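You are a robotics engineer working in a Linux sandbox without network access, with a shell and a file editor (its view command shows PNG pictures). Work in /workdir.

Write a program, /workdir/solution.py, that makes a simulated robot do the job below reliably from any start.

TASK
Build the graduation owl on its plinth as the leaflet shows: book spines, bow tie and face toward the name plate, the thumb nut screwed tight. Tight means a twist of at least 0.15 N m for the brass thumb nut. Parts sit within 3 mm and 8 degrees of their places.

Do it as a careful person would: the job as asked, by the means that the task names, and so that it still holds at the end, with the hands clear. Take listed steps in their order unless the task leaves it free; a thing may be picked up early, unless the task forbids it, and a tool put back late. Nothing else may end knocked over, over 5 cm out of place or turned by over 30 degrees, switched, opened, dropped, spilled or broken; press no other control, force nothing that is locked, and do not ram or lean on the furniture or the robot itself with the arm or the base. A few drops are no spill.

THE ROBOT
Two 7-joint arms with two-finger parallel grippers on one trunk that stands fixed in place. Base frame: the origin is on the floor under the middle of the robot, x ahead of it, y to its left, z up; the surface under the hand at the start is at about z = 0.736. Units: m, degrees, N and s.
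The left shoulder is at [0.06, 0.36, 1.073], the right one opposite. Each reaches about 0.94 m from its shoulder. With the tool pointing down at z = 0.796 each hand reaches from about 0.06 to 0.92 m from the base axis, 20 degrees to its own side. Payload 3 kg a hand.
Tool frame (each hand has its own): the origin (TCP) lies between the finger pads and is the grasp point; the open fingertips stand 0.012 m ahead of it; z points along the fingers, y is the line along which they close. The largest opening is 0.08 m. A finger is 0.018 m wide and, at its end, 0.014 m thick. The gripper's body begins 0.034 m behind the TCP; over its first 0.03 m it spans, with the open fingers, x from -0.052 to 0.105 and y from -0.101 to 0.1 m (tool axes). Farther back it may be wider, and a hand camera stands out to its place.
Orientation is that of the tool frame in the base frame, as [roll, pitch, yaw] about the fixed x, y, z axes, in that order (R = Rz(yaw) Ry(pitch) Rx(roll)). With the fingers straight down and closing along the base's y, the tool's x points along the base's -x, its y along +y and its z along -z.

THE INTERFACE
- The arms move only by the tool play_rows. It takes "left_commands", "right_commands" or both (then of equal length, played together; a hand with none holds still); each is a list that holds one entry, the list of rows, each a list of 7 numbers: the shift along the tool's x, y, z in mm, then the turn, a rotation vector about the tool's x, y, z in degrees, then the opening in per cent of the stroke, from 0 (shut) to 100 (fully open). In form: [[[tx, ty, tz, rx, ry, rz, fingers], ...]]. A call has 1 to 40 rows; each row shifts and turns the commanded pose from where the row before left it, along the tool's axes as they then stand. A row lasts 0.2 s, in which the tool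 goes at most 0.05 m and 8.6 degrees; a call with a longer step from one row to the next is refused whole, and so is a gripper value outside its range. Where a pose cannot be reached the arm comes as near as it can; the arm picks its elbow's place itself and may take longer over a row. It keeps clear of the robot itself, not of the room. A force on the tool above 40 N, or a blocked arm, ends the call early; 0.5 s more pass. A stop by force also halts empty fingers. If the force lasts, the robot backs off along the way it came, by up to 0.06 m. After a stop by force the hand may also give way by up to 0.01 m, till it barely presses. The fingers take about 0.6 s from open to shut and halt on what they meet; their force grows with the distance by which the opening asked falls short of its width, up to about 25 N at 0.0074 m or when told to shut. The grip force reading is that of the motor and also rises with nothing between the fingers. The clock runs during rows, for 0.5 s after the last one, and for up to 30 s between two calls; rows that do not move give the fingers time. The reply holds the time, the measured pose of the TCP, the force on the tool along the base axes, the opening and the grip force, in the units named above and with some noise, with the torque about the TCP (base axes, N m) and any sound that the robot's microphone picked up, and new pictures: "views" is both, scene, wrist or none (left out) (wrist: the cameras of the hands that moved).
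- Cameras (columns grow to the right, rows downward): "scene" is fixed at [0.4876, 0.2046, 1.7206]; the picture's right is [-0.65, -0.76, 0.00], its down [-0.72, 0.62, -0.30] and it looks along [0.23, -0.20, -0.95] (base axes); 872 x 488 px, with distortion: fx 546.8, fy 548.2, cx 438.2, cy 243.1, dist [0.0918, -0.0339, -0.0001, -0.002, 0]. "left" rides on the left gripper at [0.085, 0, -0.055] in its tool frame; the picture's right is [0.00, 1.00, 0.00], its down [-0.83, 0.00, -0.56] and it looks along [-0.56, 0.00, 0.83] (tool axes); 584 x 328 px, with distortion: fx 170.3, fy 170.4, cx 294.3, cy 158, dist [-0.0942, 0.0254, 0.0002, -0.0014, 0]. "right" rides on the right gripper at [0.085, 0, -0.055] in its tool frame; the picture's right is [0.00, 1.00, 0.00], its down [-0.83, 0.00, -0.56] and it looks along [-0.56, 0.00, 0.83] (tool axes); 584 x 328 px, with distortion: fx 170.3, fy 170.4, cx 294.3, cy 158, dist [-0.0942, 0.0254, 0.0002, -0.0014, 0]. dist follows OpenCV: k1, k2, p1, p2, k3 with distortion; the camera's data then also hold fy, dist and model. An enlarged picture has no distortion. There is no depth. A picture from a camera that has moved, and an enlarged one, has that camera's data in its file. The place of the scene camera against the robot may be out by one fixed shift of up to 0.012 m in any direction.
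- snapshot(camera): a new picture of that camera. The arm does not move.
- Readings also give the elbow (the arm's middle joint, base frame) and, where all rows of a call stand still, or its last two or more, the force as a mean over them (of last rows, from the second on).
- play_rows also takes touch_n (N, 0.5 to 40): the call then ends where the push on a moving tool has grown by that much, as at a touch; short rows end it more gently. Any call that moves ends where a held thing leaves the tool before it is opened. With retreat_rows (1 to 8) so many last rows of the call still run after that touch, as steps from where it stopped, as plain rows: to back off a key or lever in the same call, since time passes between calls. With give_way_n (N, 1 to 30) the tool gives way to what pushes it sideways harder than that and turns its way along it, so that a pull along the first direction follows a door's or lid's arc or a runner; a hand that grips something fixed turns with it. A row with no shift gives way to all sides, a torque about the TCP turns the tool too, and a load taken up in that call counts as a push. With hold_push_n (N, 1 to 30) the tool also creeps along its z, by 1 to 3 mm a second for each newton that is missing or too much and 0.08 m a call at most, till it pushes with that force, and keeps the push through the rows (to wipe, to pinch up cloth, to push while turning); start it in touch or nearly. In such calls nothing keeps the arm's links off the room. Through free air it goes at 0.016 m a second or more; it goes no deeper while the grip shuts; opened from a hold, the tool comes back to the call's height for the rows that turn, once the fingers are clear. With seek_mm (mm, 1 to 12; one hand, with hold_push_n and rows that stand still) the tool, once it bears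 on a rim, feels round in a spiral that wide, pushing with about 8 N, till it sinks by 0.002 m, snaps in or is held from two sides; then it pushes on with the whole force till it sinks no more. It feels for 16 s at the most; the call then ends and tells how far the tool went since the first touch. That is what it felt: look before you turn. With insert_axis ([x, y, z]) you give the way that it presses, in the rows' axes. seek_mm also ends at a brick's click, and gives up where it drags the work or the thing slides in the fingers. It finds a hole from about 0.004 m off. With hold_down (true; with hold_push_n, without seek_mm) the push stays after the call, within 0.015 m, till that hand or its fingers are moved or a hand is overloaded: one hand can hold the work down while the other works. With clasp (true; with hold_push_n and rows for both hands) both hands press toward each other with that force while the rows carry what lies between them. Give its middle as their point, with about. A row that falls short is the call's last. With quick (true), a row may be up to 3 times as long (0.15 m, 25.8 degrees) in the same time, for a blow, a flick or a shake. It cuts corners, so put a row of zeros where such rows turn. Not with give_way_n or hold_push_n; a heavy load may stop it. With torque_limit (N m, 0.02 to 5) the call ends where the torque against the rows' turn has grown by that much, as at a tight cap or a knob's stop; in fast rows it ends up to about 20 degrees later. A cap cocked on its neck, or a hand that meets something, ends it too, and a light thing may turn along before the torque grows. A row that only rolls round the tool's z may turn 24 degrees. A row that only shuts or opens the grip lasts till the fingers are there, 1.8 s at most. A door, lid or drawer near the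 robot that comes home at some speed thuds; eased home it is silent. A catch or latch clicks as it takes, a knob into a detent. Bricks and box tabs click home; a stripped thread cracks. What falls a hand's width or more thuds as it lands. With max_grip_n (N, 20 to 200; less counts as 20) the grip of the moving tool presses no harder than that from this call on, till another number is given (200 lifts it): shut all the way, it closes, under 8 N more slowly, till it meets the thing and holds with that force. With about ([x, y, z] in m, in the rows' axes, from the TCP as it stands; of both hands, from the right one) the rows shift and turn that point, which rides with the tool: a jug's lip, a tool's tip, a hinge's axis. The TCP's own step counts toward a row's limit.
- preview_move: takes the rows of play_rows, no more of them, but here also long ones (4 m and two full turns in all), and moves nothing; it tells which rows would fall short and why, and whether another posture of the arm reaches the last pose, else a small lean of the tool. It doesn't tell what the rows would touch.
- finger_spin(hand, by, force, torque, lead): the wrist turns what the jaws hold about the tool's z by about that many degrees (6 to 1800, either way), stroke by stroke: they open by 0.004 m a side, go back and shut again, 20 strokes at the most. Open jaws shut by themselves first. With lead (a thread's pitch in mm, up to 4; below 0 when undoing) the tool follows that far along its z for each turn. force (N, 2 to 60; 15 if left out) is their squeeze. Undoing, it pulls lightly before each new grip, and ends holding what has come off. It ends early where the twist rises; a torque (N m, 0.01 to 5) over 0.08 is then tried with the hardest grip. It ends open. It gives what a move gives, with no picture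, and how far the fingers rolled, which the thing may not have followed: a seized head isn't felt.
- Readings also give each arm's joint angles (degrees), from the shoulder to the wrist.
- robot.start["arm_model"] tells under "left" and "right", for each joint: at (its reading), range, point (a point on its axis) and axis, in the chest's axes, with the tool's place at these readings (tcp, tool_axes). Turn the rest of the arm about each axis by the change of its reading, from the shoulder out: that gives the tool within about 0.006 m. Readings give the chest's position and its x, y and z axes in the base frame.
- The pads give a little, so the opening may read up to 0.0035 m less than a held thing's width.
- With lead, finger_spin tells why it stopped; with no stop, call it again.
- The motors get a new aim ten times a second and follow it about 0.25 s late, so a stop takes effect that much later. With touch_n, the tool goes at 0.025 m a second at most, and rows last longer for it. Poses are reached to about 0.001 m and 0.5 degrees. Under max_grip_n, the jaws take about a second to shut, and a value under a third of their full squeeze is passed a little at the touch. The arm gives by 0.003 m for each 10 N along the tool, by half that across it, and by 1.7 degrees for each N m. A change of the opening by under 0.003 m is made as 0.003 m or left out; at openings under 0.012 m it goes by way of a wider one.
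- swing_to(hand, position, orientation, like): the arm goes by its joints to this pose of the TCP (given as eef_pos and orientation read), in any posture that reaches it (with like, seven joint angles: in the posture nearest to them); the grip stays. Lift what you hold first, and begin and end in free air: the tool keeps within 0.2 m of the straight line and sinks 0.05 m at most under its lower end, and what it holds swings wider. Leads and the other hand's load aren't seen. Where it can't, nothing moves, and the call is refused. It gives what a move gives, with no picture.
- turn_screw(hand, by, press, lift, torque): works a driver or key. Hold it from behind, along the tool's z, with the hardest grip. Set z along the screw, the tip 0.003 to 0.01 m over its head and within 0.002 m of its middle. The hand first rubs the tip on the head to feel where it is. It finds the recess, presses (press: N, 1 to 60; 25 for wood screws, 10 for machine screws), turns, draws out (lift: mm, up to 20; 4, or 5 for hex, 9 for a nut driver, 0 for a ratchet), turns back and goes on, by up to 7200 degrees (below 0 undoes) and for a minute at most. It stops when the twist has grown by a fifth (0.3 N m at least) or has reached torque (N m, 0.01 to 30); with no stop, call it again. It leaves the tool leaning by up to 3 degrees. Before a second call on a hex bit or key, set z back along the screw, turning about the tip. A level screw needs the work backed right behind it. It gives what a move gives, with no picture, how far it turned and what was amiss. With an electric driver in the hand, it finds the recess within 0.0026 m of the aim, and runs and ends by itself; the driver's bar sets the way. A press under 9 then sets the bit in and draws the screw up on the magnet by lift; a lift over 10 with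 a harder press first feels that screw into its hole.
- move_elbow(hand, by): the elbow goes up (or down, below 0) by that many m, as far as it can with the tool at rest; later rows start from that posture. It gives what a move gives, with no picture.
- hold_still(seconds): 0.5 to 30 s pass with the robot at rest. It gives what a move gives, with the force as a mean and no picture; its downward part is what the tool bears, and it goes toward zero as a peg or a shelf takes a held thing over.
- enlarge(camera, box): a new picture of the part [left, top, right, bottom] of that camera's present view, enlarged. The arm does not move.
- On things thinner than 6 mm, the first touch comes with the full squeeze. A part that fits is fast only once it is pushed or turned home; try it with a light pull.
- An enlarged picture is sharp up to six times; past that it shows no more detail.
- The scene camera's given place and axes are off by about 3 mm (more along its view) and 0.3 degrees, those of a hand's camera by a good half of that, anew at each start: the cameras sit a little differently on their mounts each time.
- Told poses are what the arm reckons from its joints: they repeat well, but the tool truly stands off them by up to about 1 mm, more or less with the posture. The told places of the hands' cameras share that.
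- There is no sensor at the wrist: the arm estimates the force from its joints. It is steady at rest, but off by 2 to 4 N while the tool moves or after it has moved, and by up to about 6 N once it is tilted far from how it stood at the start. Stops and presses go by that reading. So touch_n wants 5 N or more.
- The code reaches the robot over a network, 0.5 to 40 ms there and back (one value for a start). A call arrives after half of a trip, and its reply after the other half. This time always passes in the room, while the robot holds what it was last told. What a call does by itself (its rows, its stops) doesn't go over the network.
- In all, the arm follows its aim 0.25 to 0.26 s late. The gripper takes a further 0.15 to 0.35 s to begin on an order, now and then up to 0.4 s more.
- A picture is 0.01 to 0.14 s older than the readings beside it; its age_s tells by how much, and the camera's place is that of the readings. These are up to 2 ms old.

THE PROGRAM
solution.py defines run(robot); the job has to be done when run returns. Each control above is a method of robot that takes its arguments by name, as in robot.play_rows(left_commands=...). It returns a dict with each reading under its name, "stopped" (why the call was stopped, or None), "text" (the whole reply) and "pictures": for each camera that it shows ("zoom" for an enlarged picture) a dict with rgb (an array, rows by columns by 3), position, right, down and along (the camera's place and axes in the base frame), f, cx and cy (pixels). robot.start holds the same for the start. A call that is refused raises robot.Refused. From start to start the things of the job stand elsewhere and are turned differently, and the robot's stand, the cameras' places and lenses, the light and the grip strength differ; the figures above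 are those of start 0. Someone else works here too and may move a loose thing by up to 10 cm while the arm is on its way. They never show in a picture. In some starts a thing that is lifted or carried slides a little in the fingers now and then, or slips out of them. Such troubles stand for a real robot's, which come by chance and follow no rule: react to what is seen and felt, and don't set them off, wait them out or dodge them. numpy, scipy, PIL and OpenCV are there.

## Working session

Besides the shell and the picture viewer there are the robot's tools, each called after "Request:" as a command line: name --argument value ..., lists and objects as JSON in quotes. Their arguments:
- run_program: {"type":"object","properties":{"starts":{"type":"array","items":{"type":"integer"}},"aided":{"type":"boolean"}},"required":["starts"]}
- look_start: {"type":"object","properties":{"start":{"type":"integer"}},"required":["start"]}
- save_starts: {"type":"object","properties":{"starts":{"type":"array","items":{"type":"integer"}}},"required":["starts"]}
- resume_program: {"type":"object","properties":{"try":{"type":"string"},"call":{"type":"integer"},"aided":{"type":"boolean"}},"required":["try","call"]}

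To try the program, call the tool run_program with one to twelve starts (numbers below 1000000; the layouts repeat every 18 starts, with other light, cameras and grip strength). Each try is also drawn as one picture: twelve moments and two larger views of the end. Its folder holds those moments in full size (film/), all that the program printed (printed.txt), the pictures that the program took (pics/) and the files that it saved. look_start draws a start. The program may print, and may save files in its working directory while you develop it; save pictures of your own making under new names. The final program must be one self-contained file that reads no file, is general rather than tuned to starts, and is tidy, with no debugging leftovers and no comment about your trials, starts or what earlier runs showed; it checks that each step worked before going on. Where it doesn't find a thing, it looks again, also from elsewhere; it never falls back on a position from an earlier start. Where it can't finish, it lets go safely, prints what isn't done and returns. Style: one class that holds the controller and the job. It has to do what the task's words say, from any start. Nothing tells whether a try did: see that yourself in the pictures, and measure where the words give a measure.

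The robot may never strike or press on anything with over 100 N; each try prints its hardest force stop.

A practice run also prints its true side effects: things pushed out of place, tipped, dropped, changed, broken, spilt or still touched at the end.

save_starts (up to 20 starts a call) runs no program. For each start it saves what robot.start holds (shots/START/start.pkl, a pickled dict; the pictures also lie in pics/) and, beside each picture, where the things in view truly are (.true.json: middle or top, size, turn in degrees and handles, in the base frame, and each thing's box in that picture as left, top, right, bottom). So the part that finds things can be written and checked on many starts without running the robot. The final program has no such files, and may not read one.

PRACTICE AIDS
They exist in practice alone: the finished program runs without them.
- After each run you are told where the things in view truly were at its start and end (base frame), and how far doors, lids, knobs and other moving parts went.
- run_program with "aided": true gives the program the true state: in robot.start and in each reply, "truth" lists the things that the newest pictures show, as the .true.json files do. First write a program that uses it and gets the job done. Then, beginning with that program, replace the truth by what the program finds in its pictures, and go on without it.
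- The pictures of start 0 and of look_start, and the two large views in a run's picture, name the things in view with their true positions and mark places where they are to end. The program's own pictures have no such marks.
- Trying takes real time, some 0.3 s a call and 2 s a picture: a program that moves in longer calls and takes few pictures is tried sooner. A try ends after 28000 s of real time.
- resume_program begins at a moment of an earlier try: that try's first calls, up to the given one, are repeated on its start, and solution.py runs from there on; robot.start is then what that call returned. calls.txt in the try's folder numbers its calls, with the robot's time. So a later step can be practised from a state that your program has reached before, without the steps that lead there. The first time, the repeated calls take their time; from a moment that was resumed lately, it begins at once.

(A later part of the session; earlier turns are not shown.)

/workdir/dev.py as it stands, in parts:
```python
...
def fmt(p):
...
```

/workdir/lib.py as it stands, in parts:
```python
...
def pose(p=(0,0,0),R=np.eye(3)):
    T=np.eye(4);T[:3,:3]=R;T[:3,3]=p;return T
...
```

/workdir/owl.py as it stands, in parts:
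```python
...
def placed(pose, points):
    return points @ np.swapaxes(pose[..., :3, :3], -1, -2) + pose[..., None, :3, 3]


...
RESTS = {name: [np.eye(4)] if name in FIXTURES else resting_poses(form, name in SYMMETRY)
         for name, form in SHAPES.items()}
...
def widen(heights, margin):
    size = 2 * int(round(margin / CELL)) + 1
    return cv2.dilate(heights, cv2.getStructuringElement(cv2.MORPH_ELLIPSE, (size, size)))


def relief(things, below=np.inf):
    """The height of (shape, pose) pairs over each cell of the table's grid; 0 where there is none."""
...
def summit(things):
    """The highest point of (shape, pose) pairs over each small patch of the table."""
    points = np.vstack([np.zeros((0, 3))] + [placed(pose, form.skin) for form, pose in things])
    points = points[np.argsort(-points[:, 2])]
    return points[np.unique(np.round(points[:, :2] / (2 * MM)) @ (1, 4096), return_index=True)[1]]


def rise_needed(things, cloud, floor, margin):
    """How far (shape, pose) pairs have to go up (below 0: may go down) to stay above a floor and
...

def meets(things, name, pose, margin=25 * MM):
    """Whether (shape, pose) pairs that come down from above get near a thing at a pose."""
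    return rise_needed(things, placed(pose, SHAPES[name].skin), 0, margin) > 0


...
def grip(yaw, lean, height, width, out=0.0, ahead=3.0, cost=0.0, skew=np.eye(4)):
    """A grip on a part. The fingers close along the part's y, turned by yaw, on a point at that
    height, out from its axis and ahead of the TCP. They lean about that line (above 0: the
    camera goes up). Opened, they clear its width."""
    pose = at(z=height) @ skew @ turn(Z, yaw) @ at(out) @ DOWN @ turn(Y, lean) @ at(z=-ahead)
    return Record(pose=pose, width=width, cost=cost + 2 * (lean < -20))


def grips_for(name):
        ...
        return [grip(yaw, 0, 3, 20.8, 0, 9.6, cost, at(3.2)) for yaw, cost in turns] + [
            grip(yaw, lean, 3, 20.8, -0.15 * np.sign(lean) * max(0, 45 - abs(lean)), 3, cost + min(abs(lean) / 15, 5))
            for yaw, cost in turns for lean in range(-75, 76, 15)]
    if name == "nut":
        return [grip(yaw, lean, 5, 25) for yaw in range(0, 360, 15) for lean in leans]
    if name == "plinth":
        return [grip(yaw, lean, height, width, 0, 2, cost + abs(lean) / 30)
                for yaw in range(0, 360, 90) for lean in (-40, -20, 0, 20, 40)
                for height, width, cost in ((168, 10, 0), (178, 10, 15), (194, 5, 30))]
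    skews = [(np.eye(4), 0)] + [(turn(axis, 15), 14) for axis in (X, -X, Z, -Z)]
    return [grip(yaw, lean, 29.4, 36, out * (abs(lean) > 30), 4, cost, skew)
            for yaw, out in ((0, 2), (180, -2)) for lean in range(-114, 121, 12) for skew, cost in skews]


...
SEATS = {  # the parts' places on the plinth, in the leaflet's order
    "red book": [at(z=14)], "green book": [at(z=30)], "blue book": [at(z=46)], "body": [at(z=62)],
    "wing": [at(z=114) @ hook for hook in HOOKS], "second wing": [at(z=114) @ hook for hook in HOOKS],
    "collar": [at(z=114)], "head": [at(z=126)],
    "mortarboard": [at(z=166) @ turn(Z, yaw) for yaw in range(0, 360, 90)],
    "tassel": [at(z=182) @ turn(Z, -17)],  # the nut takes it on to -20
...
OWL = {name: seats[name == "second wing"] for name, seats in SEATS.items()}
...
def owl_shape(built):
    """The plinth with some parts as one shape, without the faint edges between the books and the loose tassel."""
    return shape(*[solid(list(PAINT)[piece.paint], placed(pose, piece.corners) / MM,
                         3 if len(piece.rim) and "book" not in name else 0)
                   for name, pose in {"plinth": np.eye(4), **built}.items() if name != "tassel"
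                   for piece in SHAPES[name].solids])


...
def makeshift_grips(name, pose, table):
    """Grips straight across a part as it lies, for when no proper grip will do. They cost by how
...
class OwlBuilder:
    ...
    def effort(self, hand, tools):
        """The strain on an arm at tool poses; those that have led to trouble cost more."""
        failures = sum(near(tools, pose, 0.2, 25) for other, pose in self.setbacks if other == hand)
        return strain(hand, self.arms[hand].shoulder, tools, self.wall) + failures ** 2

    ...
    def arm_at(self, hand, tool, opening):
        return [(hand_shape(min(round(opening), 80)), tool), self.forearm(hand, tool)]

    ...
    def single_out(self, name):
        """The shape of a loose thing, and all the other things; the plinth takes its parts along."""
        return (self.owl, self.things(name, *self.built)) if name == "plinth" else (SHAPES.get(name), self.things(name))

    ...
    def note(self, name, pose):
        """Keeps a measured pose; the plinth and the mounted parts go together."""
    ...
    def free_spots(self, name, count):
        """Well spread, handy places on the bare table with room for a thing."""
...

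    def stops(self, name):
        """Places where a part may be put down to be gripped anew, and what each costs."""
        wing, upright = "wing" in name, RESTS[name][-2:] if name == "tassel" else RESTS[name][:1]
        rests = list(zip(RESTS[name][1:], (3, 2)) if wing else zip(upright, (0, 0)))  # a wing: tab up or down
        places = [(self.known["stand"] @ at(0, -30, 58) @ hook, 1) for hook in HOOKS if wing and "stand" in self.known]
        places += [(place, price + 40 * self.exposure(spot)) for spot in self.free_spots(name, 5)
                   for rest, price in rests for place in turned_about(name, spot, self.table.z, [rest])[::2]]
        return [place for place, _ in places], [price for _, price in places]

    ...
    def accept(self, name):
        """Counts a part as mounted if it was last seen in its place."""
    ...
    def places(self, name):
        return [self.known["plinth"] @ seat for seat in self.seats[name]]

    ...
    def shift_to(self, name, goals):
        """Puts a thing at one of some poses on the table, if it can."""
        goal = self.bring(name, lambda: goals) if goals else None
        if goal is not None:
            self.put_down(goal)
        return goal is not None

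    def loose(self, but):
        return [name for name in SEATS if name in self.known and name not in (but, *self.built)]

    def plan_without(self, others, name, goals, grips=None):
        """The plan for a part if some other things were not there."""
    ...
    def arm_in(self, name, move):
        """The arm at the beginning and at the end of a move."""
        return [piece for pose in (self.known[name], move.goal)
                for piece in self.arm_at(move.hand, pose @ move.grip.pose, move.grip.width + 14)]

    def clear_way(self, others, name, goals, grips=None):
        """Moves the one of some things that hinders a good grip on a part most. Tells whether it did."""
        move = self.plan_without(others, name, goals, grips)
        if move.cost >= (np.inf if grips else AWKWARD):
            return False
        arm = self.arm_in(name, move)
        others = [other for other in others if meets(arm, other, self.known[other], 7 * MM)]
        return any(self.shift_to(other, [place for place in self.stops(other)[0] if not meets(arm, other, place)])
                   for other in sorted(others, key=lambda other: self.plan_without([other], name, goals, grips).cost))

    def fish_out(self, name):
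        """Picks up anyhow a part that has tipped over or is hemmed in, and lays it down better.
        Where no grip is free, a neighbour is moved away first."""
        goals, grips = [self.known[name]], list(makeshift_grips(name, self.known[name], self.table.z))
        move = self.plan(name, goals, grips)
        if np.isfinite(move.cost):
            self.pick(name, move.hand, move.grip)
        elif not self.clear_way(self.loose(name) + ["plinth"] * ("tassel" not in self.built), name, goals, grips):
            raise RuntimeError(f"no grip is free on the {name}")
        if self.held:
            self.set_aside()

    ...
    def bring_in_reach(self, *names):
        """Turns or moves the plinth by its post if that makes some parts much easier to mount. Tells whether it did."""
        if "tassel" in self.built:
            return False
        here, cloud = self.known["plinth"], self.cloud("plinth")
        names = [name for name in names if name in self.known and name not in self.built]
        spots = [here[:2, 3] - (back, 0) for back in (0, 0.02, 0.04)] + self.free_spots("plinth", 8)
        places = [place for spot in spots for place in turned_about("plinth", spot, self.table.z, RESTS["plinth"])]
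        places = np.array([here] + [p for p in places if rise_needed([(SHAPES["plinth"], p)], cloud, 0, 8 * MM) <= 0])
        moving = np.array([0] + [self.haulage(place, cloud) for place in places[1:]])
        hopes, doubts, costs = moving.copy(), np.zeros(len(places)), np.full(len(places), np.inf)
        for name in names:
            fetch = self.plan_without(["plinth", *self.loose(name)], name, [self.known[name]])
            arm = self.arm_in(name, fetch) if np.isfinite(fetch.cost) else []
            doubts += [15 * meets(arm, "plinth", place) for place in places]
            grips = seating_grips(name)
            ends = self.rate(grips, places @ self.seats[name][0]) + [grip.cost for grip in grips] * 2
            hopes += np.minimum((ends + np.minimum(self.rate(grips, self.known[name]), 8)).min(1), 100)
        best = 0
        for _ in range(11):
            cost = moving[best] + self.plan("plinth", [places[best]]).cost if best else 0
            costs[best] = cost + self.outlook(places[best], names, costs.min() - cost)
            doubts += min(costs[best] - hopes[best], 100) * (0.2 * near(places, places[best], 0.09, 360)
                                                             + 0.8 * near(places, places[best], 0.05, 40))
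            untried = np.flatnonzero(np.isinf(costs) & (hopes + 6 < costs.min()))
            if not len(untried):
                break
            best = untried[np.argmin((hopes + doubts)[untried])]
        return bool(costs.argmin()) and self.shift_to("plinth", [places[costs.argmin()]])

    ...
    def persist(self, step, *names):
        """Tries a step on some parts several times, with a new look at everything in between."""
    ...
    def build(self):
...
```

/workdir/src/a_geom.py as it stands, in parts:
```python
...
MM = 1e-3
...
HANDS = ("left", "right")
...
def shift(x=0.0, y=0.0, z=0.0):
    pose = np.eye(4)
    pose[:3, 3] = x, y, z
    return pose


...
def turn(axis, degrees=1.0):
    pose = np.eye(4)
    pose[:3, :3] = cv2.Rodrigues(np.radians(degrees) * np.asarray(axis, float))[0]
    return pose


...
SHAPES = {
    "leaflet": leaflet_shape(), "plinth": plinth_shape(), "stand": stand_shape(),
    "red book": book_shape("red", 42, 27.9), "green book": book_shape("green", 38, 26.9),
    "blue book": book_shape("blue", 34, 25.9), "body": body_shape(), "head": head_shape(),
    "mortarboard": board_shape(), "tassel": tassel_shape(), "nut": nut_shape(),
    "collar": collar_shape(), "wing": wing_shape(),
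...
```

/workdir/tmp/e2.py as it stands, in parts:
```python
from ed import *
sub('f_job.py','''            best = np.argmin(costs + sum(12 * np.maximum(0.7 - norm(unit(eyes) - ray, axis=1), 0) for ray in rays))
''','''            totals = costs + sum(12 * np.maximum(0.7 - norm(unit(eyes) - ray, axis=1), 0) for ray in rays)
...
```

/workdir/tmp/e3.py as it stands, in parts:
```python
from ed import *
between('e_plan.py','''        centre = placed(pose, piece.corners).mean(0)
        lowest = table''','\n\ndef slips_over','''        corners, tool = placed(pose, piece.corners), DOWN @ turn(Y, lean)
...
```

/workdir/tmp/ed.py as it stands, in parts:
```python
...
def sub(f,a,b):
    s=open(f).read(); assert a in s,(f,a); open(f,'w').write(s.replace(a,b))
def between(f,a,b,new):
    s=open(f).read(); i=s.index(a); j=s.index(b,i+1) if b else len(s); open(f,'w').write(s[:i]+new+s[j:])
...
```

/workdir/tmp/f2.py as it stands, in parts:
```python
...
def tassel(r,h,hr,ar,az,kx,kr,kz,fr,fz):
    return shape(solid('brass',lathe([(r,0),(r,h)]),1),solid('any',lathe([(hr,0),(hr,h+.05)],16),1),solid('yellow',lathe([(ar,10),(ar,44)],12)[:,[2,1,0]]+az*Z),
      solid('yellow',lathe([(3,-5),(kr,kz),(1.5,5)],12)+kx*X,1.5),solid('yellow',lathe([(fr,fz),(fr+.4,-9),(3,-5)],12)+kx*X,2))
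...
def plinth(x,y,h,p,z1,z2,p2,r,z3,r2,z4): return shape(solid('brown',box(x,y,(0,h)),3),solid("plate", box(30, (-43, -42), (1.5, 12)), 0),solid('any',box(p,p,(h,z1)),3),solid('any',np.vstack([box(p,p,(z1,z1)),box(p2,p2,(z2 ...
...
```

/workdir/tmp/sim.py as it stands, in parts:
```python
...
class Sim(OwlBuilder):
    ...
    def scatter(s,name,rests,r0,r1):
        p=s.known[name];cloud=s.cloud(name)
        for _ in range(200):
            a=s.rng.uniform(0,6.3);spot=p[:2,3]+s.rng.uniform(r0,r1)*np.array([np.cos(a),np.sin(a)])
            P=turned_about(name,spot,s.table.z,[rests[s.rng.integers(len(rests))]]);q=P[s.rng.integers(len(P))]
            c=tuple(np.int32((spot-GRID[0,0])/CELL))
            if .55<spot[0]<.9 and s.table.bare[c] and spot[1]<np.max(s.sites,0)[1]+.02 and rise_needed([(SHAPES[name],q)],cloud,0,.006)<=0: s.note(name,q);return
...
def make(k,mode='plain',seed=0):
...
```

```bash
cd /workdir/tmp; cat > n45.py <<'E'
from sim import *
def case(k=15,plinth=(.756,.026,-90),nut=(.865,-.04)):
    b=make(k);z=b.table.z
    for n in list(SEATS):
        b.table.bare |= widen(relief([(SHAPES[n], b.known[n])], z + 5 * MM), 5 * MM) > 0
    if plinth: b.note('plinth',shift(*plinth[:2],z)@turn(Z,plinth[2]))
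    for n in list(SEATS)[:-1]:
        b.seats[n]=[OWL[n]];b.known[n]=b.places(n)[0];assert b.accept(n)
    if nut: b.known['nut']=shift(*nut,z)
    return b
if __name__=='__main__':
    b=case();print(fmt(b.known['leaflet']),fmt(b.known['stand']),[a.shoulder for a in b.arms.values()])
    N=b.known['nut'];res=[]
    for hand in HANDS:
      for yaw in range(0,360,10):
        for lean in range(-70,71,10):
          for tilt in (0,10,-10,20,-20):
            g=grip(0,lean,9,25,0,6,0,turn(Z,yaw)@turn(X,tilt));T=N@g.pose;e=b.effort(hand,T)
            if np.isfinite(e):
                arm=b.arm_at(hand,T,35)
                r={n:[round(rise_needed([a],summit(t),0,.0015)*1000,0) for a in arm] for n,t in dict(owl=[(b.owl,b.known['plinth']),(SHAPES['tassel'],b.known['tassel'])],leaf=[(SHAPES['leaflet'],b.known['leaflet'])]).items()} if 0 else None
                C=globals().setdefault('C',{}) or globals()['C'].update({n:summit(t) for n,t in dict(owl=[(b.owl,b.known['plinth']),(SHAPES['tassel'],b.known['tassel'])],leaf=[(SHAPES['leaflet'],b.known['leaflet'])],stand=[(SHAPES['stand'],b.known['stand'])]).items()}) or globals()['C']
                r={n:[float(np.round(max(-99,rise_needed([a],c,0,.0015)*1000))) for a in arm] for n,c in C.items()}
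                res.append((max(max(v) for v in r.values()),hand,yaw,lean,tilt,round(float(e),1),r))
    res.sort(key=lambda r:r[0]);print(len(res))
    for r in res[:14]: print(r)
    print('level');[print(r) for r in [r for r in res if r[4]==0][:8]]
E
OMP_NUM_THREADS=1 timeout 300 python3 n45.py; cd ..; python3 - <<'E'
L=[l.split() for l in open('runs/079_start6042/calls.txt')]
t=[float(l[1]) for l in L]
print(' '.join(f'{l[0]}:{l[3][:2]}{t[i]-t[i-1]:.1f}' for i,l in enumerate(L) if 365<i<417))
L=[l.split() for l in open('runs/079_start6045/calls.txt')]
t=[float(l[1]) for l in L]
print(' '.join(f'{l[0]}:{l[3][:2]}{t[i]:.0f}' for i,l in enumerate(L) if 690<t[i]<790))
E
```

```text
(937.3,-76.2,739.2 y-84.6 t1.1) (742.6,-121.0,732.9 y-90.6 t0.0) [array([0.1, 0.4, 1.1]), array([ 0.1, -0.4,  1.1])]
333
(-0.0, 'right', 250, 40, 10, 9.1, {'owl': [-0.0, -99.0], 'leaf': [-31.0, -99.0], 'stand': [-4.0, -28.0]})
(6.0, 'right', 160, 20, -20, 7.0, {'owl': [-22.0, -99.0], 'leaf': [-99.0, -99.0], 'stand': [6.0, -47.0]})
(10.0, 'right', 70, -40, -10, 6.1, {'owl': [-0.0, -99.0], 'leaf': [-31.0, -99.0], 'stand': [10.0, -28.0]})
(12.0, 'right', 80, -30, -20, 5.1, {'owl': [2.0, 12.0], 'leaf': [-51.0, -99.0], 'stand': [5.0, -32.0]})
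(12.0, 'right', 240, 60, -10, 8.5, {'owl': [-15.0, -99.0], 'leaf': [-10.0, -99.0], 'stand': [12.0, -14.0]})
(12.0, 'right', 260, 30, 20, 6.3, {'owl': [2.0, 12.0], 'leaf': [-51.0, -99.0], 'stand': [5.0, -32.0]})
(18.0, 'right', 240, 60, 0, 4.8, {'owl': [7.0, -99.0], 'leaf': [-34.0, -99.0], 'stand': [18.0, -2.0]})
(21.0, 'right', 70, -50, -10, 4.7, {'owl': [-5.0, -99.0], 'leaf': [-27.0, -99.0], 'stand': [21.0, -16.0]})
(21.0, 'right', 250, 50, 10, 5.1, {'owl': [-5.0, -99.0], 'leaf': [-27.0, -99.0], 'stand': [21.0, -16.0]})
(22.0, 'right', 80, -40, -20, 4.4, {'owl': [-99.0, -99.0], 'leaf': [-41.0, -99.0], 'stand': [22.0, -21.0]})
(22.0, 'right', 260, 40, 20, 4.5, {'owl': [-99.0, -99.0], 'leaf': [-41.0, -99.0], 'stand': [22.0, -21.0]})
(26.0, 'right', 240, 70, -10, 9.2, {'owl': [-7.0, -99.0], 'leaf': [-12.0, -99.0], 'stand': [26.0, 0.0]})
(37.0, 'right', 70, -60, -10, 6.3, {'owl': [-8.0, -99.0], 'leaf': [-16.0, -99.0], 'stand': [37.0, -9.0]})
(37.0, 'right', 240, 70, 0, 7.1, {'owl': [10.0, -99.0], 'leaf': [-99.0, -99.0], 'stand': [37.0, 4.0]})
level
(18.0, 'right', 240, 60, 0, 4.8, {'owl': [7.0, -99.0], 'leaf': [-34.0, -99.0], 'stand': [18.0, -2.0]})
(37.0, 'right', 240, 70, 0, 7.1, {'owl': [10.0, -99.0], 'leaf': [-99.0, -99.0], 'stand': [37.0, 4.0]})
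(59.0, 'right', 60, -60, 0, 4.3, {'owl': [7.0, -99.0], 'leaf': [-34.0, -99.0], 'stand': [59.0, -2.0]})
(76.0, 'right', 60, -50, 0, 4.0, {'owl': [76.0, -99.0], 'leaf': [-31.0, -99.0], 'stand': [38.0, -13.0]})
(80.0, 'right', 60, -70, 0, 7.1, {'owl': [10.0, -99.0], 'leaf': [-99.0, -99.0], 'stand': [80.0, 4.0]})
(115.0, 'right', 10, -30, 0, 5.5, {'owl': [115.0, -99.0], 'leaf': [-99.0, -99.0], 'stand': [-59.0, -43.0]})
(115.0, 'right', 190, 30, 0, 5.5, {'owl': [115.0, -99.0], 'leaf': [-99.0, -99.0], 'stand': [-59.0, -43.0]})
(116.0, 'right', 170, 40, 0, 4.1, {'owl': [116.0, -99.0], 'leaf': [-99.0, -99.0], 'stand': [-3.0, -36.0]})
367:pl1.3 368:pl0.9 369:pl1.0 370:pl1.5 371:en0.1 372:pl6.4 373:en0.1 374:en0.0 375:pl2.7 376:en0.0 377:en0.1 378:en0.3 379:pl3.1 380:en0.0 381:pl1.4 382:pl1.1 383:fi60.2 384:sn0.0 385:en0.1 386:pl3.7 387:fi61.3 388:sn0.1 389:en0.1 390:pl3.5 391:fi47.0 392:sn0.0 393:en0.1 394:pl3.3 395:fi63.4 396:sn0.1 397:en0.0 398:pl3.2 399:fi61.1 400:sn0.0 401:en0.1 402:pl3.0 403:fi65.3 404:sn0.1 405:en0.0 406:pl3.2 407:fi35.9 408:sn0.1 409:en0.0 410:pl3.3 411:fi11.6 412:sn0.1 413:en0.0 414:pl6.6 415:pl2.1 416:sn0.0 417:en0.1
419:pl691 420:sn691 421:en691 422:pl693 423:pl695 424:en695 425:pl697 426:pl704 427:mo705 428:pl706 429:pl709 430:en709 431:en709 432:en709 433:en709 434:en709 435:en709 436:sn709 437:pl712 438:en712 439:en712 440:en712 441:en712 442:en712 443:en712 444:sn713 445:pl716 446:pl720 447:en720 448:en720 449:en720 450:en720 451:en720 452:en720 453:sn720 454:pl723 455:en723 456:en723 457:en723 458:en723 459:en723 460:en723 461:sn724 462:pl726 463:en726 464:en726 465:en727 466:en727 467:en727 468:en727 469:sn727 470:pl735 471:pl737 472:en737 473:en737 474:en737 475:en737 476:en737 477:en738 478:sn738 479:pl740 480:en741 481:en741 482:en741 483:en741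 484:en741 485:en741 486:sn741 487:pl745 488:pl747 489:en748 490:en748 491:en748 492:en748 493:en748 494:en748 495:sn748 496:pl751 497:en751 498:en751 499:en751 500:en751 501:en751 502:en751 503:sn751 504:pl754 505:en754 506:en754 507:en754 508:en754 509:en754 510:en754 511:sn754 512:pl762 513:pl765 514:en765 515:en765 516:en765 517:en765 518:en765 519:en765 520:sn765 521:pl768 522:en768 523:en768 524:en768 525:en768 526:en768 527:en768 528:sn768 529:pl772 530:pl775 531:en775 532:en775 533:en775 534:en775 535:en775 536:en775 537:sn775 538:pl778 539:en778 540:en778 541:en778 542:en778 543:en778 544:en778 545:sn778 546:pl782 547:en782 548:en782 549:en782 550:en782 551:en782 552:en782 553:sn782 554:pl789
```

```bash
cd /workdir; cat dev.py
```

```text
"""Development wrapper: logs, compares with truth, saves overlays."""
import sys,os,time,pickle,traceback
sys.path[:0]=['/workdir','/workdir/tmp']
import owl
from owl import *
from data import NAMES,draw,dif
np.set_printoptions(precision=1,suppress=True,linewidth=200)
class Spy:
    def __init__(s,robot,log): s.r=robot;s.start=robot.start;s.Refused=robot.Refused;s.truth={};s.log=log;s.n=0;s.t=0;s.note(robot.start)
    def note(s,r):
        T={}
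        for t in r.get('truth') or []:
            if t['name'] in NAMES: T.setdefault(NAMES[t['name']],[]).append(t)
        s.truth.update(T); s.t=r.get('t',s.t)
        if 'left_joint angles' in r: vars(s).setdefault('joints',[]).append((s.n,r['left_joint angles'],r['right_joint angles']))
    def __getattr__(s,name):
        def f(**k):
            s.n+=1
            if s.n>1400: raise KeyboardInterrupt('too many calls')
            try: r=getattr(s.r,name)(**k)
            except s.Refused as e: s.log('REFUSED',name,str(e)[:300]);raise
            s.note(r)
            extra=[l[:230] for l in r['text'].split('\n') if l and not l.startswith(('left_','right_','chest','t:','stops so far','hardest press')) and 'joints allow' not in l]
            if name not in('snapshot','enlarge') and (extra or r['stopped']): s.log('!!',name,extra or r['stopped'],r.get(k.get('hand','')+'_joint angles',''))
            return r
        return f
def fmt(p):
    if not isinstance(p,np.ndarray) or p.shape!=(4,4):
        if isinstance(p,Record) and hasattr(p,'width'):
            g=p.pose;return f"grip(z{g[:3,2]} x{g[:3,0]} at{g[:3,3]*1000})"
        if isinstance(p,Record) and hasattr(p,'cost'): return ' '.join(f'{k}={fmt(v)}' for k,v in vars(p).items())
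        if isinstance(p,(float,np.floating)): return f'{p:.2f}'
        if isinstance(p,tuple): return '/'.join(map(fmt,p))
        if isinstance(p,(list,Record)): return '..'
        return str(p)
    return f"({p[0,3]*1e3:.1f},{p[1,3]*1e3:.1f},{p[2,3]*1e3:.1f} y{np.degrees(np.arctan2(p[1,0],p[0,0])):.1f} t{np.degrees(np.arccos(np.clip(p[2,2],-1,1))):.1f})"
class Dev(OwlBuilder):
    depth=0
    def __init__(s,robot):
        s.f=open('log.txt','w');s.t0=time.time();s.k=0;s.cases=[];s.store={};os.makedirs('ov',exist_ok=True)
        super().__init__(Spy(robot,s.log))
        cfg=eval(open('/workdir/tmp/cfg.txt').read());s.rng=np.random.default_rng();s.drops=[n for n in SEATS if s.rng.random()<cfg.get(n,cfg['p'])]
    def log(s,*a): print(f'{s.robot.n:4d} {s.robot.t:4.0f}'+' '*s.depth,*a,file=s.f,flush=True)
    def err(s,name):
        T=s.robot.truth.get(name.replace('second ',''))
        if not T or name not in s.known or name=='leaflet': return ''
        p=s.known[name];m=placed(p,SHAPES[name].middle[None])[0];t=min(T,key=lambda t:norm(t['centre']-m));sym=SYMMETRY.get(name,360)
        e=(m-t['centre'])*1000
        return f"err[{e[0]:.1f} {e[1]:.1f} {e[2]:.1f} y{(np.degrees(np.arctan2(p[1,0],p[0,0]))-t['yaw']+sym/2)%sym-sym/2:.0f} T{t['tilt']}]"
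    def case(s,kind,name,views,guess):
        if not views or name not in s.known: return ''
        s.k+=1
        for v in views:
            if not hasattr(v,'key'): v.key=len(s.store);s.store[v.key]=(0,dict(vars(v),rgb=cv2.imencode('.jpg',np.uint8(np.clip(v.rgb*160,0,255)))[1],maps={},screens=[([q.corners for q in f.solids],p) for f,p in v.screens]))
        s.cases.append(dict(k=s.k,kind=kind,name=name,views=[v.key for v in views],guess=guess,known=dict(s.known),built=dict(s.built),truth=dict(s.robot.truth),held=s.held and dict(vars(s.held)),tools={h:s.tool(h) for h in HANDS},z=s.table.z))
        ims=[draw(v,[(SHAPES[name],s.known[name])],s.things(name)) for v in views[-4:]]
        from mont import mont
        mont(ims,f'ov/{s.k:03d}.jpg',min(2,len(ims)))
        q=grade(SHAPES[name],s.known[name],views,s.things(name),[.05]*6,.001)[0]
        for v in views: v.maps={}
        return f'#{s.k} q{q:.2f}'
    def measure(s,name,views,*a,**k):
        g=s.known[name]
        try: return super().measure(name,views,*a,**k)
        finally: s.log('measure',name,s.case('measure',name,views,g),fmt(s.known[name]),'moved',dif(s.known[name],g),s.err(name))
    def close_up(s,hand,name,*a):
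        v=super().close_up(hand,name,*a);s.recent=getattr(s,'recent',[])[-3:]+[v];return v
    def check_grasp(s,*a,**k):
        h=s.held;b=h.pose;g=h.prior;r='FAIL'
        try: r=super().check_grasp(*a,**k);return r
        finally: s.log('grasp',r,s.case('grasp',h.name,s.recent[-1:],g),'moved',dif(h.pose,b),fmt(s.known[h.name]),s.err(h.name),f'op{s.opening(h.hand):.1f}')
    def examine(s,name,*a):
        g=s.known[name];s.recent=[];q=super().examine(name,*a);s.log('examine',name,s.case('examine',name,s.recent,g),fmt(s.known.get(name)),s.err(name));return q
    def identify(s,views):
        t=time.time();r=super().identify(views);s.log('identify',f'{time.time()-t:.0f}s z{s.table.z:.4f} wall{s.wall:.2f}','doubt',r,'missing',[n for n in SHAPES if n not in s.known],s.case('survey','plinth',views,None))
        s.log('  ',' '.join(n[:4]+s.err(n)[3:] for n in s.known));return r
    def rel(s):
        T=s.robot.truth
        if 'plinth' not in T: return ''
        return ' '.join(f"{n[:3]}{(T[n][0]['yaw']-T['plinth'][0]['yaw']+m/2)%m-m/2:.0f}" for n,m in(('collar',360),('head',360),('mortarboard',90),('tassel',360),('nut',360)))+f" h{(T['nut'][0]['centre'][2]-T['plinth'][0]['centre'][2])*1e3:.0f} "+f"T{rotvec(s.built['tassel'])[2]:.0f} "+s.err('plinth')
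    def calibrate(s,hand):
        super().calibrate(hand);s.log('calibrate',hand,s.arms[hand].offset*1000)
    def follow(s,hand,path,*a,**k):
        h=s.held
        if h and len(path)>3 and h.name in s.drops and s.rng.random()<.6:
            s.drops.remove(h.name);n=s.rng.integers(2,len(path)+1);super().follow(hand,path[:n],*a,**k);s.log('INJECT DROP',h.name,fmt(s.known[h.name]))
            s.arms[hand].jaws=min(80,h.width+6);s.play(hand,[[*s.rng.normal(0,4,2),0,0,s.rng.normal(0,2),0]]*4);s.arms[hand].aim=s.tool(hand);s.arms[hand].jaws=0;s.play(hand,[STILL]*4);path=[]
        r=super().follow(hand,path,*a,**k)
        if not r: s.log('follow FAILED',hand,fmt(s.tool(hand)),'aim',fmt(path[-1]) if len(path) else '',s.reading[hand+'_joint angles'],s.reading[hand+'_ft_force'])
        return r
    def outlook(s,*a):
        s.quiet=1;c=super().outlook(*a);s.quiet=0;s.outl=getattr(s,'outl',[])+[round(c)];return c
    def bring_in_reach(s,*a):
        s.outl=[];t=time.time()
        try: return super().bring_in_reach(*a)
        finally: s.log('BRING_IN_REACH done',s.outl)
    def save(s):
        pickle.dump(dict(joints=s.robot.joints,cases=s.cases,views={k:v[1] for k,v in s.store.items()}),open('cases.pkl','wb'))
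        s.log('END real',round(time.time()-s.t0),'built',len(s.built))
def traced(name,before=False):
    def f(s,*a,**k):
        t=time.time()
        if before: s.log(name.upper(),*map(fmt,a))
        s.depth+=1
        try: r=getattr(OwlBuilder,name)(s,*a,**k)
        except Exception as e:
            if not hasattr(e,'seen'): e.seen=1;s.log('RAISED',repr(e),[f'{x.name}:{x.lineno}' for x in traceback.extract_tb(e.__traceback__) if 'owl.py' in x.filename])
            raise
        finally: s.depth-=1
        if not before and not s.quiet: s.log(name,*map(fmt,a[name=='lower':][:1]),'->',fmt(r),f'{time.time()-t:.0f}s',*([s.rel(),fmt(s.tool(a[0]))] if name=='follow_owl' else []))
        return r
    if hasattr(OwlBuilder,name): setattr(Dev,name,f)
for n in('plan','lower','follow_owl','nip_up'): traced(n)
owl.OwlBuilder.quiet=0
for n in('add','survey','put_down','mount','recover','tighten','set_aside','unwind','inspect','clear_way','shift_to','fish_out'): traced(n,True)
_nip=Dev.nip_up
def nip(s,hand,depth):
    s.ops=[];s.nips=getattr(s,'nips',0)+1
    if s.nips>20: raise KeyboardInterrupt('too many strokes')
    r=_nip(s,hand,depth);s.log('openings',s.ops[-8:-2]);return r
def play(s,hand,*a,**k):
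    OwlBuilder.play(s,hand,*a,**k);vars(s).setdefault('ops',[]).append(round(s.opening(hand),1))
Dev.nip_up=nip;Dev.play=play
KEEP=('owl','handled','sites','tight','arms','chest','known','built','held','table','wall','clutter','seats')
def persist(s,step,*names):
    pickle.dump({k:getattr(s,k) for k in KEEP},open(f'state{s.robot.n}.pkl','wb'));return OwlBuilder.persist(s,step,*names)
Dev.persist=persist
def run(robot,job='build',state=None):
    if state: robot.start.setdefault('arm_model',{})
    d=Dev(robot)
    if state: vars(d).update(pickle.load(open(state,'rb')))
    try: getattr(d,job)() if isinstance(job,str) else job(d)
    except KeyboardInterrupt as e: print('CUT',e)
    finally: d.save()
```

```bash
cd /workdir/tmp; cp -r ../src src_079; python3 - <<'E'
from ed import *
sub('e_plan.py',"((168, 10, 0), (178, 10, 15), (194, 5, 30))]","((168, 10, 0), (178, 10, 15), (194, 5, 30), (199, 5, 45))]")
sub('e_plan.py','''def meets(things, name, pose, margin=25 * MM):
    """Whether (shape, pose) pairs that come down from above get near a thing at a pose."""
    return rise_needed(things, placed(pose, SHAPES[name].skin), 0, margin) > 0''','''def meets(things, form, pose, margin=25 * MM):
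    """Whether (shape, pose) pairs that come down from above get near a shape at a pose."""
    return rise_needed(things, placed(pose, form.skin), 0, margin) > 0''')
sub('e_plan.py','''without the faint edges between the books and the loose tassel."""''','''without the faint edges between the books and the loose cord."""''')
sub('e_plan.py','''**built}.items() if name != "tassel"
                   for piece in SHAPES[name].solids])''','''**built}.items()
                   for piece in SHAPES[name].solids[:1 if name == "tassel" else None]])''')
sub('f_job.py','''        arm = self.arm_in(name, move)
        others = [other for other in others if meets(arm, other, self.known[other], 7 * MM)]
        return any(self.shift_to(other, [place for place in self.stops(other)[0] if not meets(arm, other, place)])
''','''        arm, forms = self.arm_in(name, move), {other: self.single_out(other)[0] for other in others}
        others = [other for other in others if meets(arm, forms[other], self.known[other], 7 * MM)]
        return any(self.shift_to(other, [stop for stop in self.stops(other)[0] if not meets(arm, forms[other], stop)])
''')
sub('f_job.py','''self.loose(name) + ["plinth"] * ("tassel" not in self.built), name''','''self.loose(name) + ["plinth"], name''')
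sub('f_job.py','''        if "tassel" in self.built:
            return False
        here, cloud''','''        here, cloud''')
sub('f_job.py','''meets(arm, "plinth", place)''','''meets(arm, SHAPES["plinth"], place)''')
build()
E
grep -n "meets(" ../owl.py; grep -n "self.owl" ../owl.py; awk 'length>121' ../owl.py | head
cat > n46.py <<'E'
from n45 import *
cv2.setNumThreads(1)
def go(b,tag):
    t=time.time();b.persist(b.add,'nut');print(tag,f'{time.time()-t:.0f}s',' '.join(b.o),flush=True)
part=int(sys.argv[1])
if not part: go(case(),'6045')
ENDS={6:(.745,.069,-101),7:(.657,.082,122),8:(.698,.277,-110),9:(.729,.195,-92),10:(.589,.231,87),11:(.658,.086,-46),12:(.618,.351,11),13:(.646,.309,132),14:(.778,.183,-170),15:(.756,.026,-90),16:(.744,.035,-155),17:(.667,-.182,-111)}
for k in list(ENDS)[part::2]:
    b=case(k,ENDS[k],None);b.known['nut']=b.known['plinth'].copy();b.scatter('nut',RESTS['nut'],.055,.11)
    go(b,f"{k} {fmt(b.known['plinth'])} nut {fmt(b.known['nut'])}")
E
(OMP_NUM_THREADS=1 timeout 240 python3 n46.py 1 > n1.log 2>&1 &); OMP_NUM_THREADS=1 timeout 240 python3 n46.py 0; sleep 3; cat n1.log; cat cfg.txt
```

```text
973:def meets(things, form, pose, margin=25 * MM):
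2159:        others = [other for other in others if meets(arm, forms[other], self.known[other], 7 * MM)]
2160:        return any(self.shift_to(other, [stop for stop in self.stops(other)[0] if not meets(arm, forms[other], stop)])
2211:            doubts += [15 * meets(arm, SHAPES["plinth"], place) for place in places]
1178:        self.owl = SHAPES["plinth"]  # the plinth and the mounted parts as one shape
1372:        return (self.owl, self.things(name, *self.built)) if name == "plinth" else (SHAPES.get(name), self.things(name))
2012:        guess = sweep(self.owl, [before @ turn(Z, yaw) for yaw in range(0, 360, 5)], views, 8 * MM, nut)[0][1]
2013:        guess = fit(self.owl, guess, views, (4, 4, 0.1, 0.1, 0.1, 5), nut, 6 * MM)[0]
2015:            agreement(self.owl, pose, views, nut, 70)[0] / MM ** 2 - gap(pose, before)[1])))
2049:                self.owl = owl_shape(self.built)
6045 48s pli46_(742.5,125.0,732.9 y-90.0 t0.0) nut17_ nut0
6 (745.0,69.0,743.6 y-101.0 t0.0) nut (667.5,146.1,743.6 y0.0 t0.0) 1s nut0
8 (698.0,277.0,743.4 y-110.0 t0.0) nut (646.6,373.5,743.4 y0.0 t0.0) 0s nut0
10 (589.0,231.0,742.3 y87.0 t0.0) nut (654.3,222.4,754.7 y-7.5 t90.0) 6s nut39ASIDE[-0.9  0.4 -0. ] nut5ASIDE[ 0. -0.  1.] nut11_ nut0
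12 (618.0,351.0,740.3 y11.0 t0.0) nut (617.0,458.1,740.3 y0.0 t0.0) 1s nut0
14 (778.0,183.0,752.5 y-170.0 t0.0) nut (815.4,118.1,752.5 y0.0 t0.0) 38s pli45_(642.5,145.0,752.5 y-165.0 t0.0) nut13_ nut0
16 (744.0,35.0,745.7 y-155.0 t0.0) nut (663.9,1.1,758.0 y97.5 t90.0) 5s nut40ASIDE[-0.9  0.4 -0. ] nut5ASIDE[-0. -0.  1.] nut0
7 (657.0,82.0,739.6 y122.0 t0.0) nut (584.0,7.4,754.5 y180.0 t180.0) 4s nut40ASIDE[ 1.   0.1 -0. ] nut5ASIDE[ 0. -0.  1.] nut0
9 (729.0,195.0,742.6 y-92.0 t0.0) nut (746.5,102.2,757.5 y180.0 t180.0) 5s nut67ASIDE[ 0. -0. -1.] nut35ASIDE[ 0.8 -0.6  0. ] nut5ASIDE[-0.  0.  1.] nut0
11 (658.0,86.0,746.1 y-46.0 t0.0) nut (714.9,145.7,761.0 y180.0 t180.0) 3s nut35ASIDE[-0.4  0.9  0. ] nut4ASIDE[-0.  0.  1.] nut0
13 (646.0,309.0,738.1 y132.0 t0.0) nut (714.5,233.4,738.2 y0.0 t0.0) 4s nut13_ nut2
15 (756.0,26.0,732.9 y-90.0 t0.0) nut (839.0,50.1,747.8 y180.0 t180.0) 6s DEAD:nut(839.0,50.1,747.8 y180.0 t180.0)
17 (667.0,-182.0,747.9 y-111.0 t0.0) nut (607.5,-130.7,762.8 y180.0 t180.0) 12s pli45_(627.5,32.5,747.9 y60.0 t0.0) nut37ASIDE[-0.1 -1.  -0. ] nut5ASIDE[ 0. -0.  1.] nut0
dict(p=0)
```

```bash
cd /workdir/tmp; cat > n47.py <<'E'
from sim import *
b=make('plain0_15_nut');b.verbose=1;b.tried.clear()
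try: b.fish_out('nut')
except RuntimeError as e: print(e)
goals,grips=[b.known['nut']],list(makeshift_grips('nut',b.known['nut'],b.table.z))
m=b.plan_without(['plinth'],'nut',goals,grips);arm=b.arm_in('nut',m)
print(np.round(b.free_spots('plinth',5),3).tolist(),meets(arm,b.owl,b.known['plinth'],.007),sum(not meets(arm,b.owl,p) for p in b.stops('plinth')[0]))
E
OMP_NUM_THREADS=1 timeout 100 python3 n47.py
```

```text
plan nut (839.0,50.1,747.8 y180.0 t180.0) cost=inf 0.3s
plan nut (839.0,50.1,747.8 y180.0 t180.0) cost=37.07 hand=left grip=grip(z[-0.5 -0.2  0.8] x[0.8 0.3 0.6] at[-0.  -0.  -2.4]) goal=(839.0,50.1,747.8 y180.0 t180.0) last=True 0.1s
plan nut (839.0,50.1,747.8 y180.0 t180.0) cost=37.07 hand=left grip=grip(z[-0.5 -0.2  0.8] x[0.8 0.3 0.6] at[-0.  -0.  -2.4]) goal=(839.0,50.1,747.8 y180.0 t180.0) last=True 0.1s
no grip is free on the nut
plan nut (839.0,50.1,747.8 y180.0 t180.0) cost=37.07 hand=left grip=grip(z[-0.5 -0.2  0.8] x[0.8 0.3 0.6] at[-0.  -0.  -2.4]) goal=(839.0,50.1,747.8 y180.0 t180.0) last=True 0.1s
[[0.662, 0.122], [0.665, 0.202], [0.742, 0.125], [0.625, -0.02], [0.745, 0.205]] True 0
```

```bash
cd /workdir/tmp; python3 - <<'E'
from ed import *
between('f_job.py','        others = [other for other in others if meets(arm, forms','\n    def fish_out','''        others = sorted((other for other in others if meets(arm, forms[other], self.known[other], 7 * MM)),
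                        key=lambda other: self.plan_without([other], name, goals, grips).cost)
        for count, other in itertools.product((5, 12), others):
            if self.shift_to(other, [stop for stop in self.stops(other, count)[0] if not meets(arm, forms[other], stop)]):
                return True
        return False
''')
sub('f_job.py','def stops(self, name):','def stops(self, name, count=5):')
sub('f_job.py','for spot in self.free_spots(name, 5)','for spot in self.free_spots(name, count)')
sub('f_job.py','''            if self.shift_to(other, [stop for stop in self.stops(other, count)[0] if not meets(arm, forms[other], stop)]):
''','''            places = [place for place in self.stops(other, count)[0] if not meets(arm, forms[other], place)]
            if self.shift_to(other, places):
''')
build()
E
cat > n47.py <<'E'
from sim import *
b=make('plain0_15_nut');b.o=[];b.tag='x';b.persist(b.add,'nut');print(b.o)
E
OMP_NUM_THREADS=1 timeout 100 python3 n47.py; cd ..; diff owl.py solution.py; cp tmp/devsol.py solution.py
```

```text
['pli46_(612.5,-100.0,732.9 y180.0 t0.0)', 'nut37ASIDE[ 0.9  0.4 -0. ]', 'nut4ASIDE[0. 0. 1.]', 'nut0']
973,975c973,975
< def meets(things, form, pose, margin=25 * MM):
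<     """Whether (shape, pose) pairs that come down from above get near a shape at a pose."""
<     return rise_needed(things, placed(pose, form.skin), 0, margin) > 0
---
> def meets(things, name, pose, margin=25 * MM):
>     """Whether (shape, pose) pairs that come down from above get near a thing at a pose."""
>     return rise_needed(things, placed(pose, SHAPES[name].skin), 0, margin) > 0
1022c1022
<                 for height, width, cost in ((168, 10, 0), (178, 10, 15), (194, 5, 30), (199, 5, 45))]
---
>                 for height, width, cost in ((168, 10, 0), (178, 10, 15), (194, 5, 30))]
1066c1066
<     """The plinth with some parts as one shape, without the faint edges between the books and the loose cord."""
---
>     """The plinth with some parts as one shape, without the faint edges between the books and the loose tassel."""
1069,1070c1069,1070
<                    for name, pose in {"plinth": np.eye(4), **built}.items()
<                    for piece in SHAPES[name].solids[:1 if name == "tassel" else None]])
---
>                    for name, pose in {"plinth": np.eye(4), **built}.items() if name != "tassel"
>                    for piece in SHAPES[name].solids])
1707c1707
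<     def stops(self, name, count=5):
---
>     def stops(self, name):
1712c1712
<         places += [(place, price + 40 * self.exposure(spot)) for spot in self.free_spots(name, count)
---
>         places += [(place, price + 40 * self.exposure(spot)) for spot in self.free_spots(name, 5)
2158,2165c2158,2161
<         arm, forms = self.arm_in(name, move), {other: self.single_out(other)[0] for other in others}
<         others = sorted((other for other in others if meets(arm, forms[other], self.known[other], 7 * MM)),
<                         key=lambda other: self.plan_without([other], name, goals, grips).cost)
<         for count, other in itertools.product((5, 12), others):
<             places = [place for place in self.stops(other, count)[0] if not meets(arm, forms[other], place)]
<             if self.shift_to(other, places):
<                 return True
<         return False
---
>         arm = self.arm_in(name, move)
>         others = [other for other in others if meets(arm, other, self.known[other], 7 * MM)]
>         return any(self.shift_to(other, [place for place in self.stops(other)[0] if not meets(arm, other, place)])
>                    for other in sorted(others, key=lambda other: self.plan_without([other], name, goals, grips).cost))
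2174c2170
<         elif not self.clear_way(self.loose(name) + ["plinth"], name, goals, grips):
---
>         elif not self.clear_way(self.loose(name) + ["plinth"] * ("tassel" not in self.built), name, goals, grips):
2204a2201,2202
>         if "tassel" in self.built:
>             return False
2215c2213
<             doubts += [15 * meets(arm, SHAPES["plinth"], place) for place in places]
---
>             doubts += [15 * meets(arm, "plinth", place) for place in places]
```

Request:
run_program --starts '[6045,6042]' --aided true

```text
start 6045: the program ran to its end; ended at 1553 s after 759 calls; force stops 0; side effects: none; picture: runs/080_start6045/film.png
truly, at the start (base frame, m): owl plinth middle [0.753, 0.027, 0.832], turned -147.0 degrees; red wooden book middle [0.645, 0.177, 0.742], turned -172.0 degrees; green wooden book middle [0.639, 0.282, 0.742], turned -122.0 degrees; blue wooden book middle [0.818, 0.184, 0.742], turned 12.0 degrees; owl body middle [0.752, 0.274, 0.76], turned 25.0 degrees; owl wing middle [0.601, -0.109, 0.757], turned -25.0 degrees; owl wing middle [0.625, -0.23, 0.757], turned -178.0 degrees; bow tie collar middle [0.616, 0.074, 0.74], turned -124.0 degrees; owl head middle [0.93, 0.254, 0.754], turned -130.0 degrees; mortarboard middle [0.838, -0.24, 0.742], turned -97.0 degrees; gold tassel middle [0.778, -0.122, 0.77], turned -91.0 degrees; brass thumb nut middle [0.873, -0.118, 0.742], turned 107.0 degrees; crayon box middle [0.636, -0.365, 0.747], turned -89.0 degrees; wing stand middle [0.743, -0.121, 0.763], turned -91.0 degrees; raisin box middle [0.642, -0.46, 0.747], turned -86.0 degrees; sticker box middle [0.649, -0.554, 0.747], turned -83.0 degrees
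truly, at the end (base frame, m): owl plinth middle [0.765, 0.024, 0.832], turned -139.0 degrees; red wooden book middle [0.765, 0.024, 0.756], turned -139.0 degrees; green wooden book middle [0.765, 0.023, 0.772], turned -139.0 degrees; blue wooden book middle [0.765, 0.024, 0.788], turned -139.0 degrees; owl body middle [0.764, 0.024, 0.822], turned -139.0 degrees; owl wing middle [0.783, 0.04, 0.827], turned 41.0 degrees; owl wing middle [0.746, 0.007, 0.827], turned -139.0 degrees; bow tie collar middle [0.76, 0.029, 0.854], turned -140.0 degrees; owl head middle [0.763, 0.026, 0.88], turned -141.0 degrees; mortarboard middle [0.765, 0.024, 0.908], turned -141.0 degrees; gold tassel middle [0.745, 0.016, 0.906], turned -157.0 degrees; brass thumb nut middle [0.765, 0.024, 0.929], turned 50.0 degrees; crayon box middle [0.636, -0.365, 0.747], turned -89.0 degrees; raisin box middle [0.642, -0.46, 0.747], turned -86.0 degrees; sticker box middle [0.649, -0.554, 0.747], turned -83.0 degrees
Trouble: the left hand did not get there (out of reach).
The owl is built and its nut is tight.

start 6042: the program ran to its end; ended at 1369 s after 735 calls; force stops 0; side effects: none; picture: runs/080_start6042/film.png
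truly, at the start (base frame, m): owl plinth middle [0.7, 0.294, 0.848], turned -151.0 degrees; red wooden book middle [0.802, 0.497, 0.758], turned 100.0 degrees; green wooden book middle [0.662, 0.513, 0.758], turned -171.0 degrees; blue wooden book middle [0.683, 0.412, 0.758], turned 141.0 degrees; owl body middle [0.578, 0.423, 0.776], turned 81.0 degrees; owl wing middle [0.607, 0.057, 0.773], turned -92.0 degrees; owl wing middle [0.762, 0.01, 0.773], turned -85.0 degrees; bow tie collar middle [0.9, 0.148, 0.756], turned -128.0 degrees; owl head middle [0.883, 0.238, 0.77], turned 5.0 degrees; mortarboard middle [0.689, 0.004, 0.758], turned -47.0 degrees; gold tassel middle [0.797, 0.172, 0.786], turned -81.0 degrees; brass thumb nut middle [0.67, 0.097, 0.757], turned -90.0 degrees; crayon box middle [0.66, -0.159, 0.763], turned -86.0 degrees; raisin box middle [0.671, -0.253, 0.763], turned -83.0 degrees; wing stand middle [0.762, 0.168, 0.779], turned -81.0 degrees
truly, at the end (base frame, m): owl plinth middle [0.627, 0.349, 0.848], turned 11.0 degrees; red wooden book middle [0.627, 0.349, 0.772], turned 11.0 degrees; green wooden book middle [0.627, 0.349, 0.788], turned 10.0 degrees; blue wooden book middle [0.627, 0.349, 0.804], turned 10.0 degrees; owl body middle [0.627, 0.349, 0.838], turned 10.0 degrees; owl wing middle [0.652, 0.354, 0.843], turned 10.0 degrees; owl wing middle [0.603, 0.345, 0.843], turned -170.0 degrees; bow tie collar middle [0.628, 0.342, 0.87], turned -171.0 degrees; owl head middle [0.628, 0.346, 0.896], turned 11.0 degrees; mortarboard middle [0.627, 0.349, 0.923], turned -79.0 degrees; gold tassel middle [0.648, 0.346, 0.921], turned -6.0 degrees; brass thumb nut middle [0.627, 0.349, 0.945], turned 83.0 degrees; sticker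 box middle [0.682, -0.347, 0.763], turned -80.0 degrees; raisin box middle [0.671, -0.253, 0.763], turned -83.0 degrees; crayon box middle [0.66, -0.159, 0.763], turned -86.0 degrees
Trouble: the green book has slipped out of the hand.
Trouble: the collar has slipped out of the hand.
The owl is built and its nut is tight.
```

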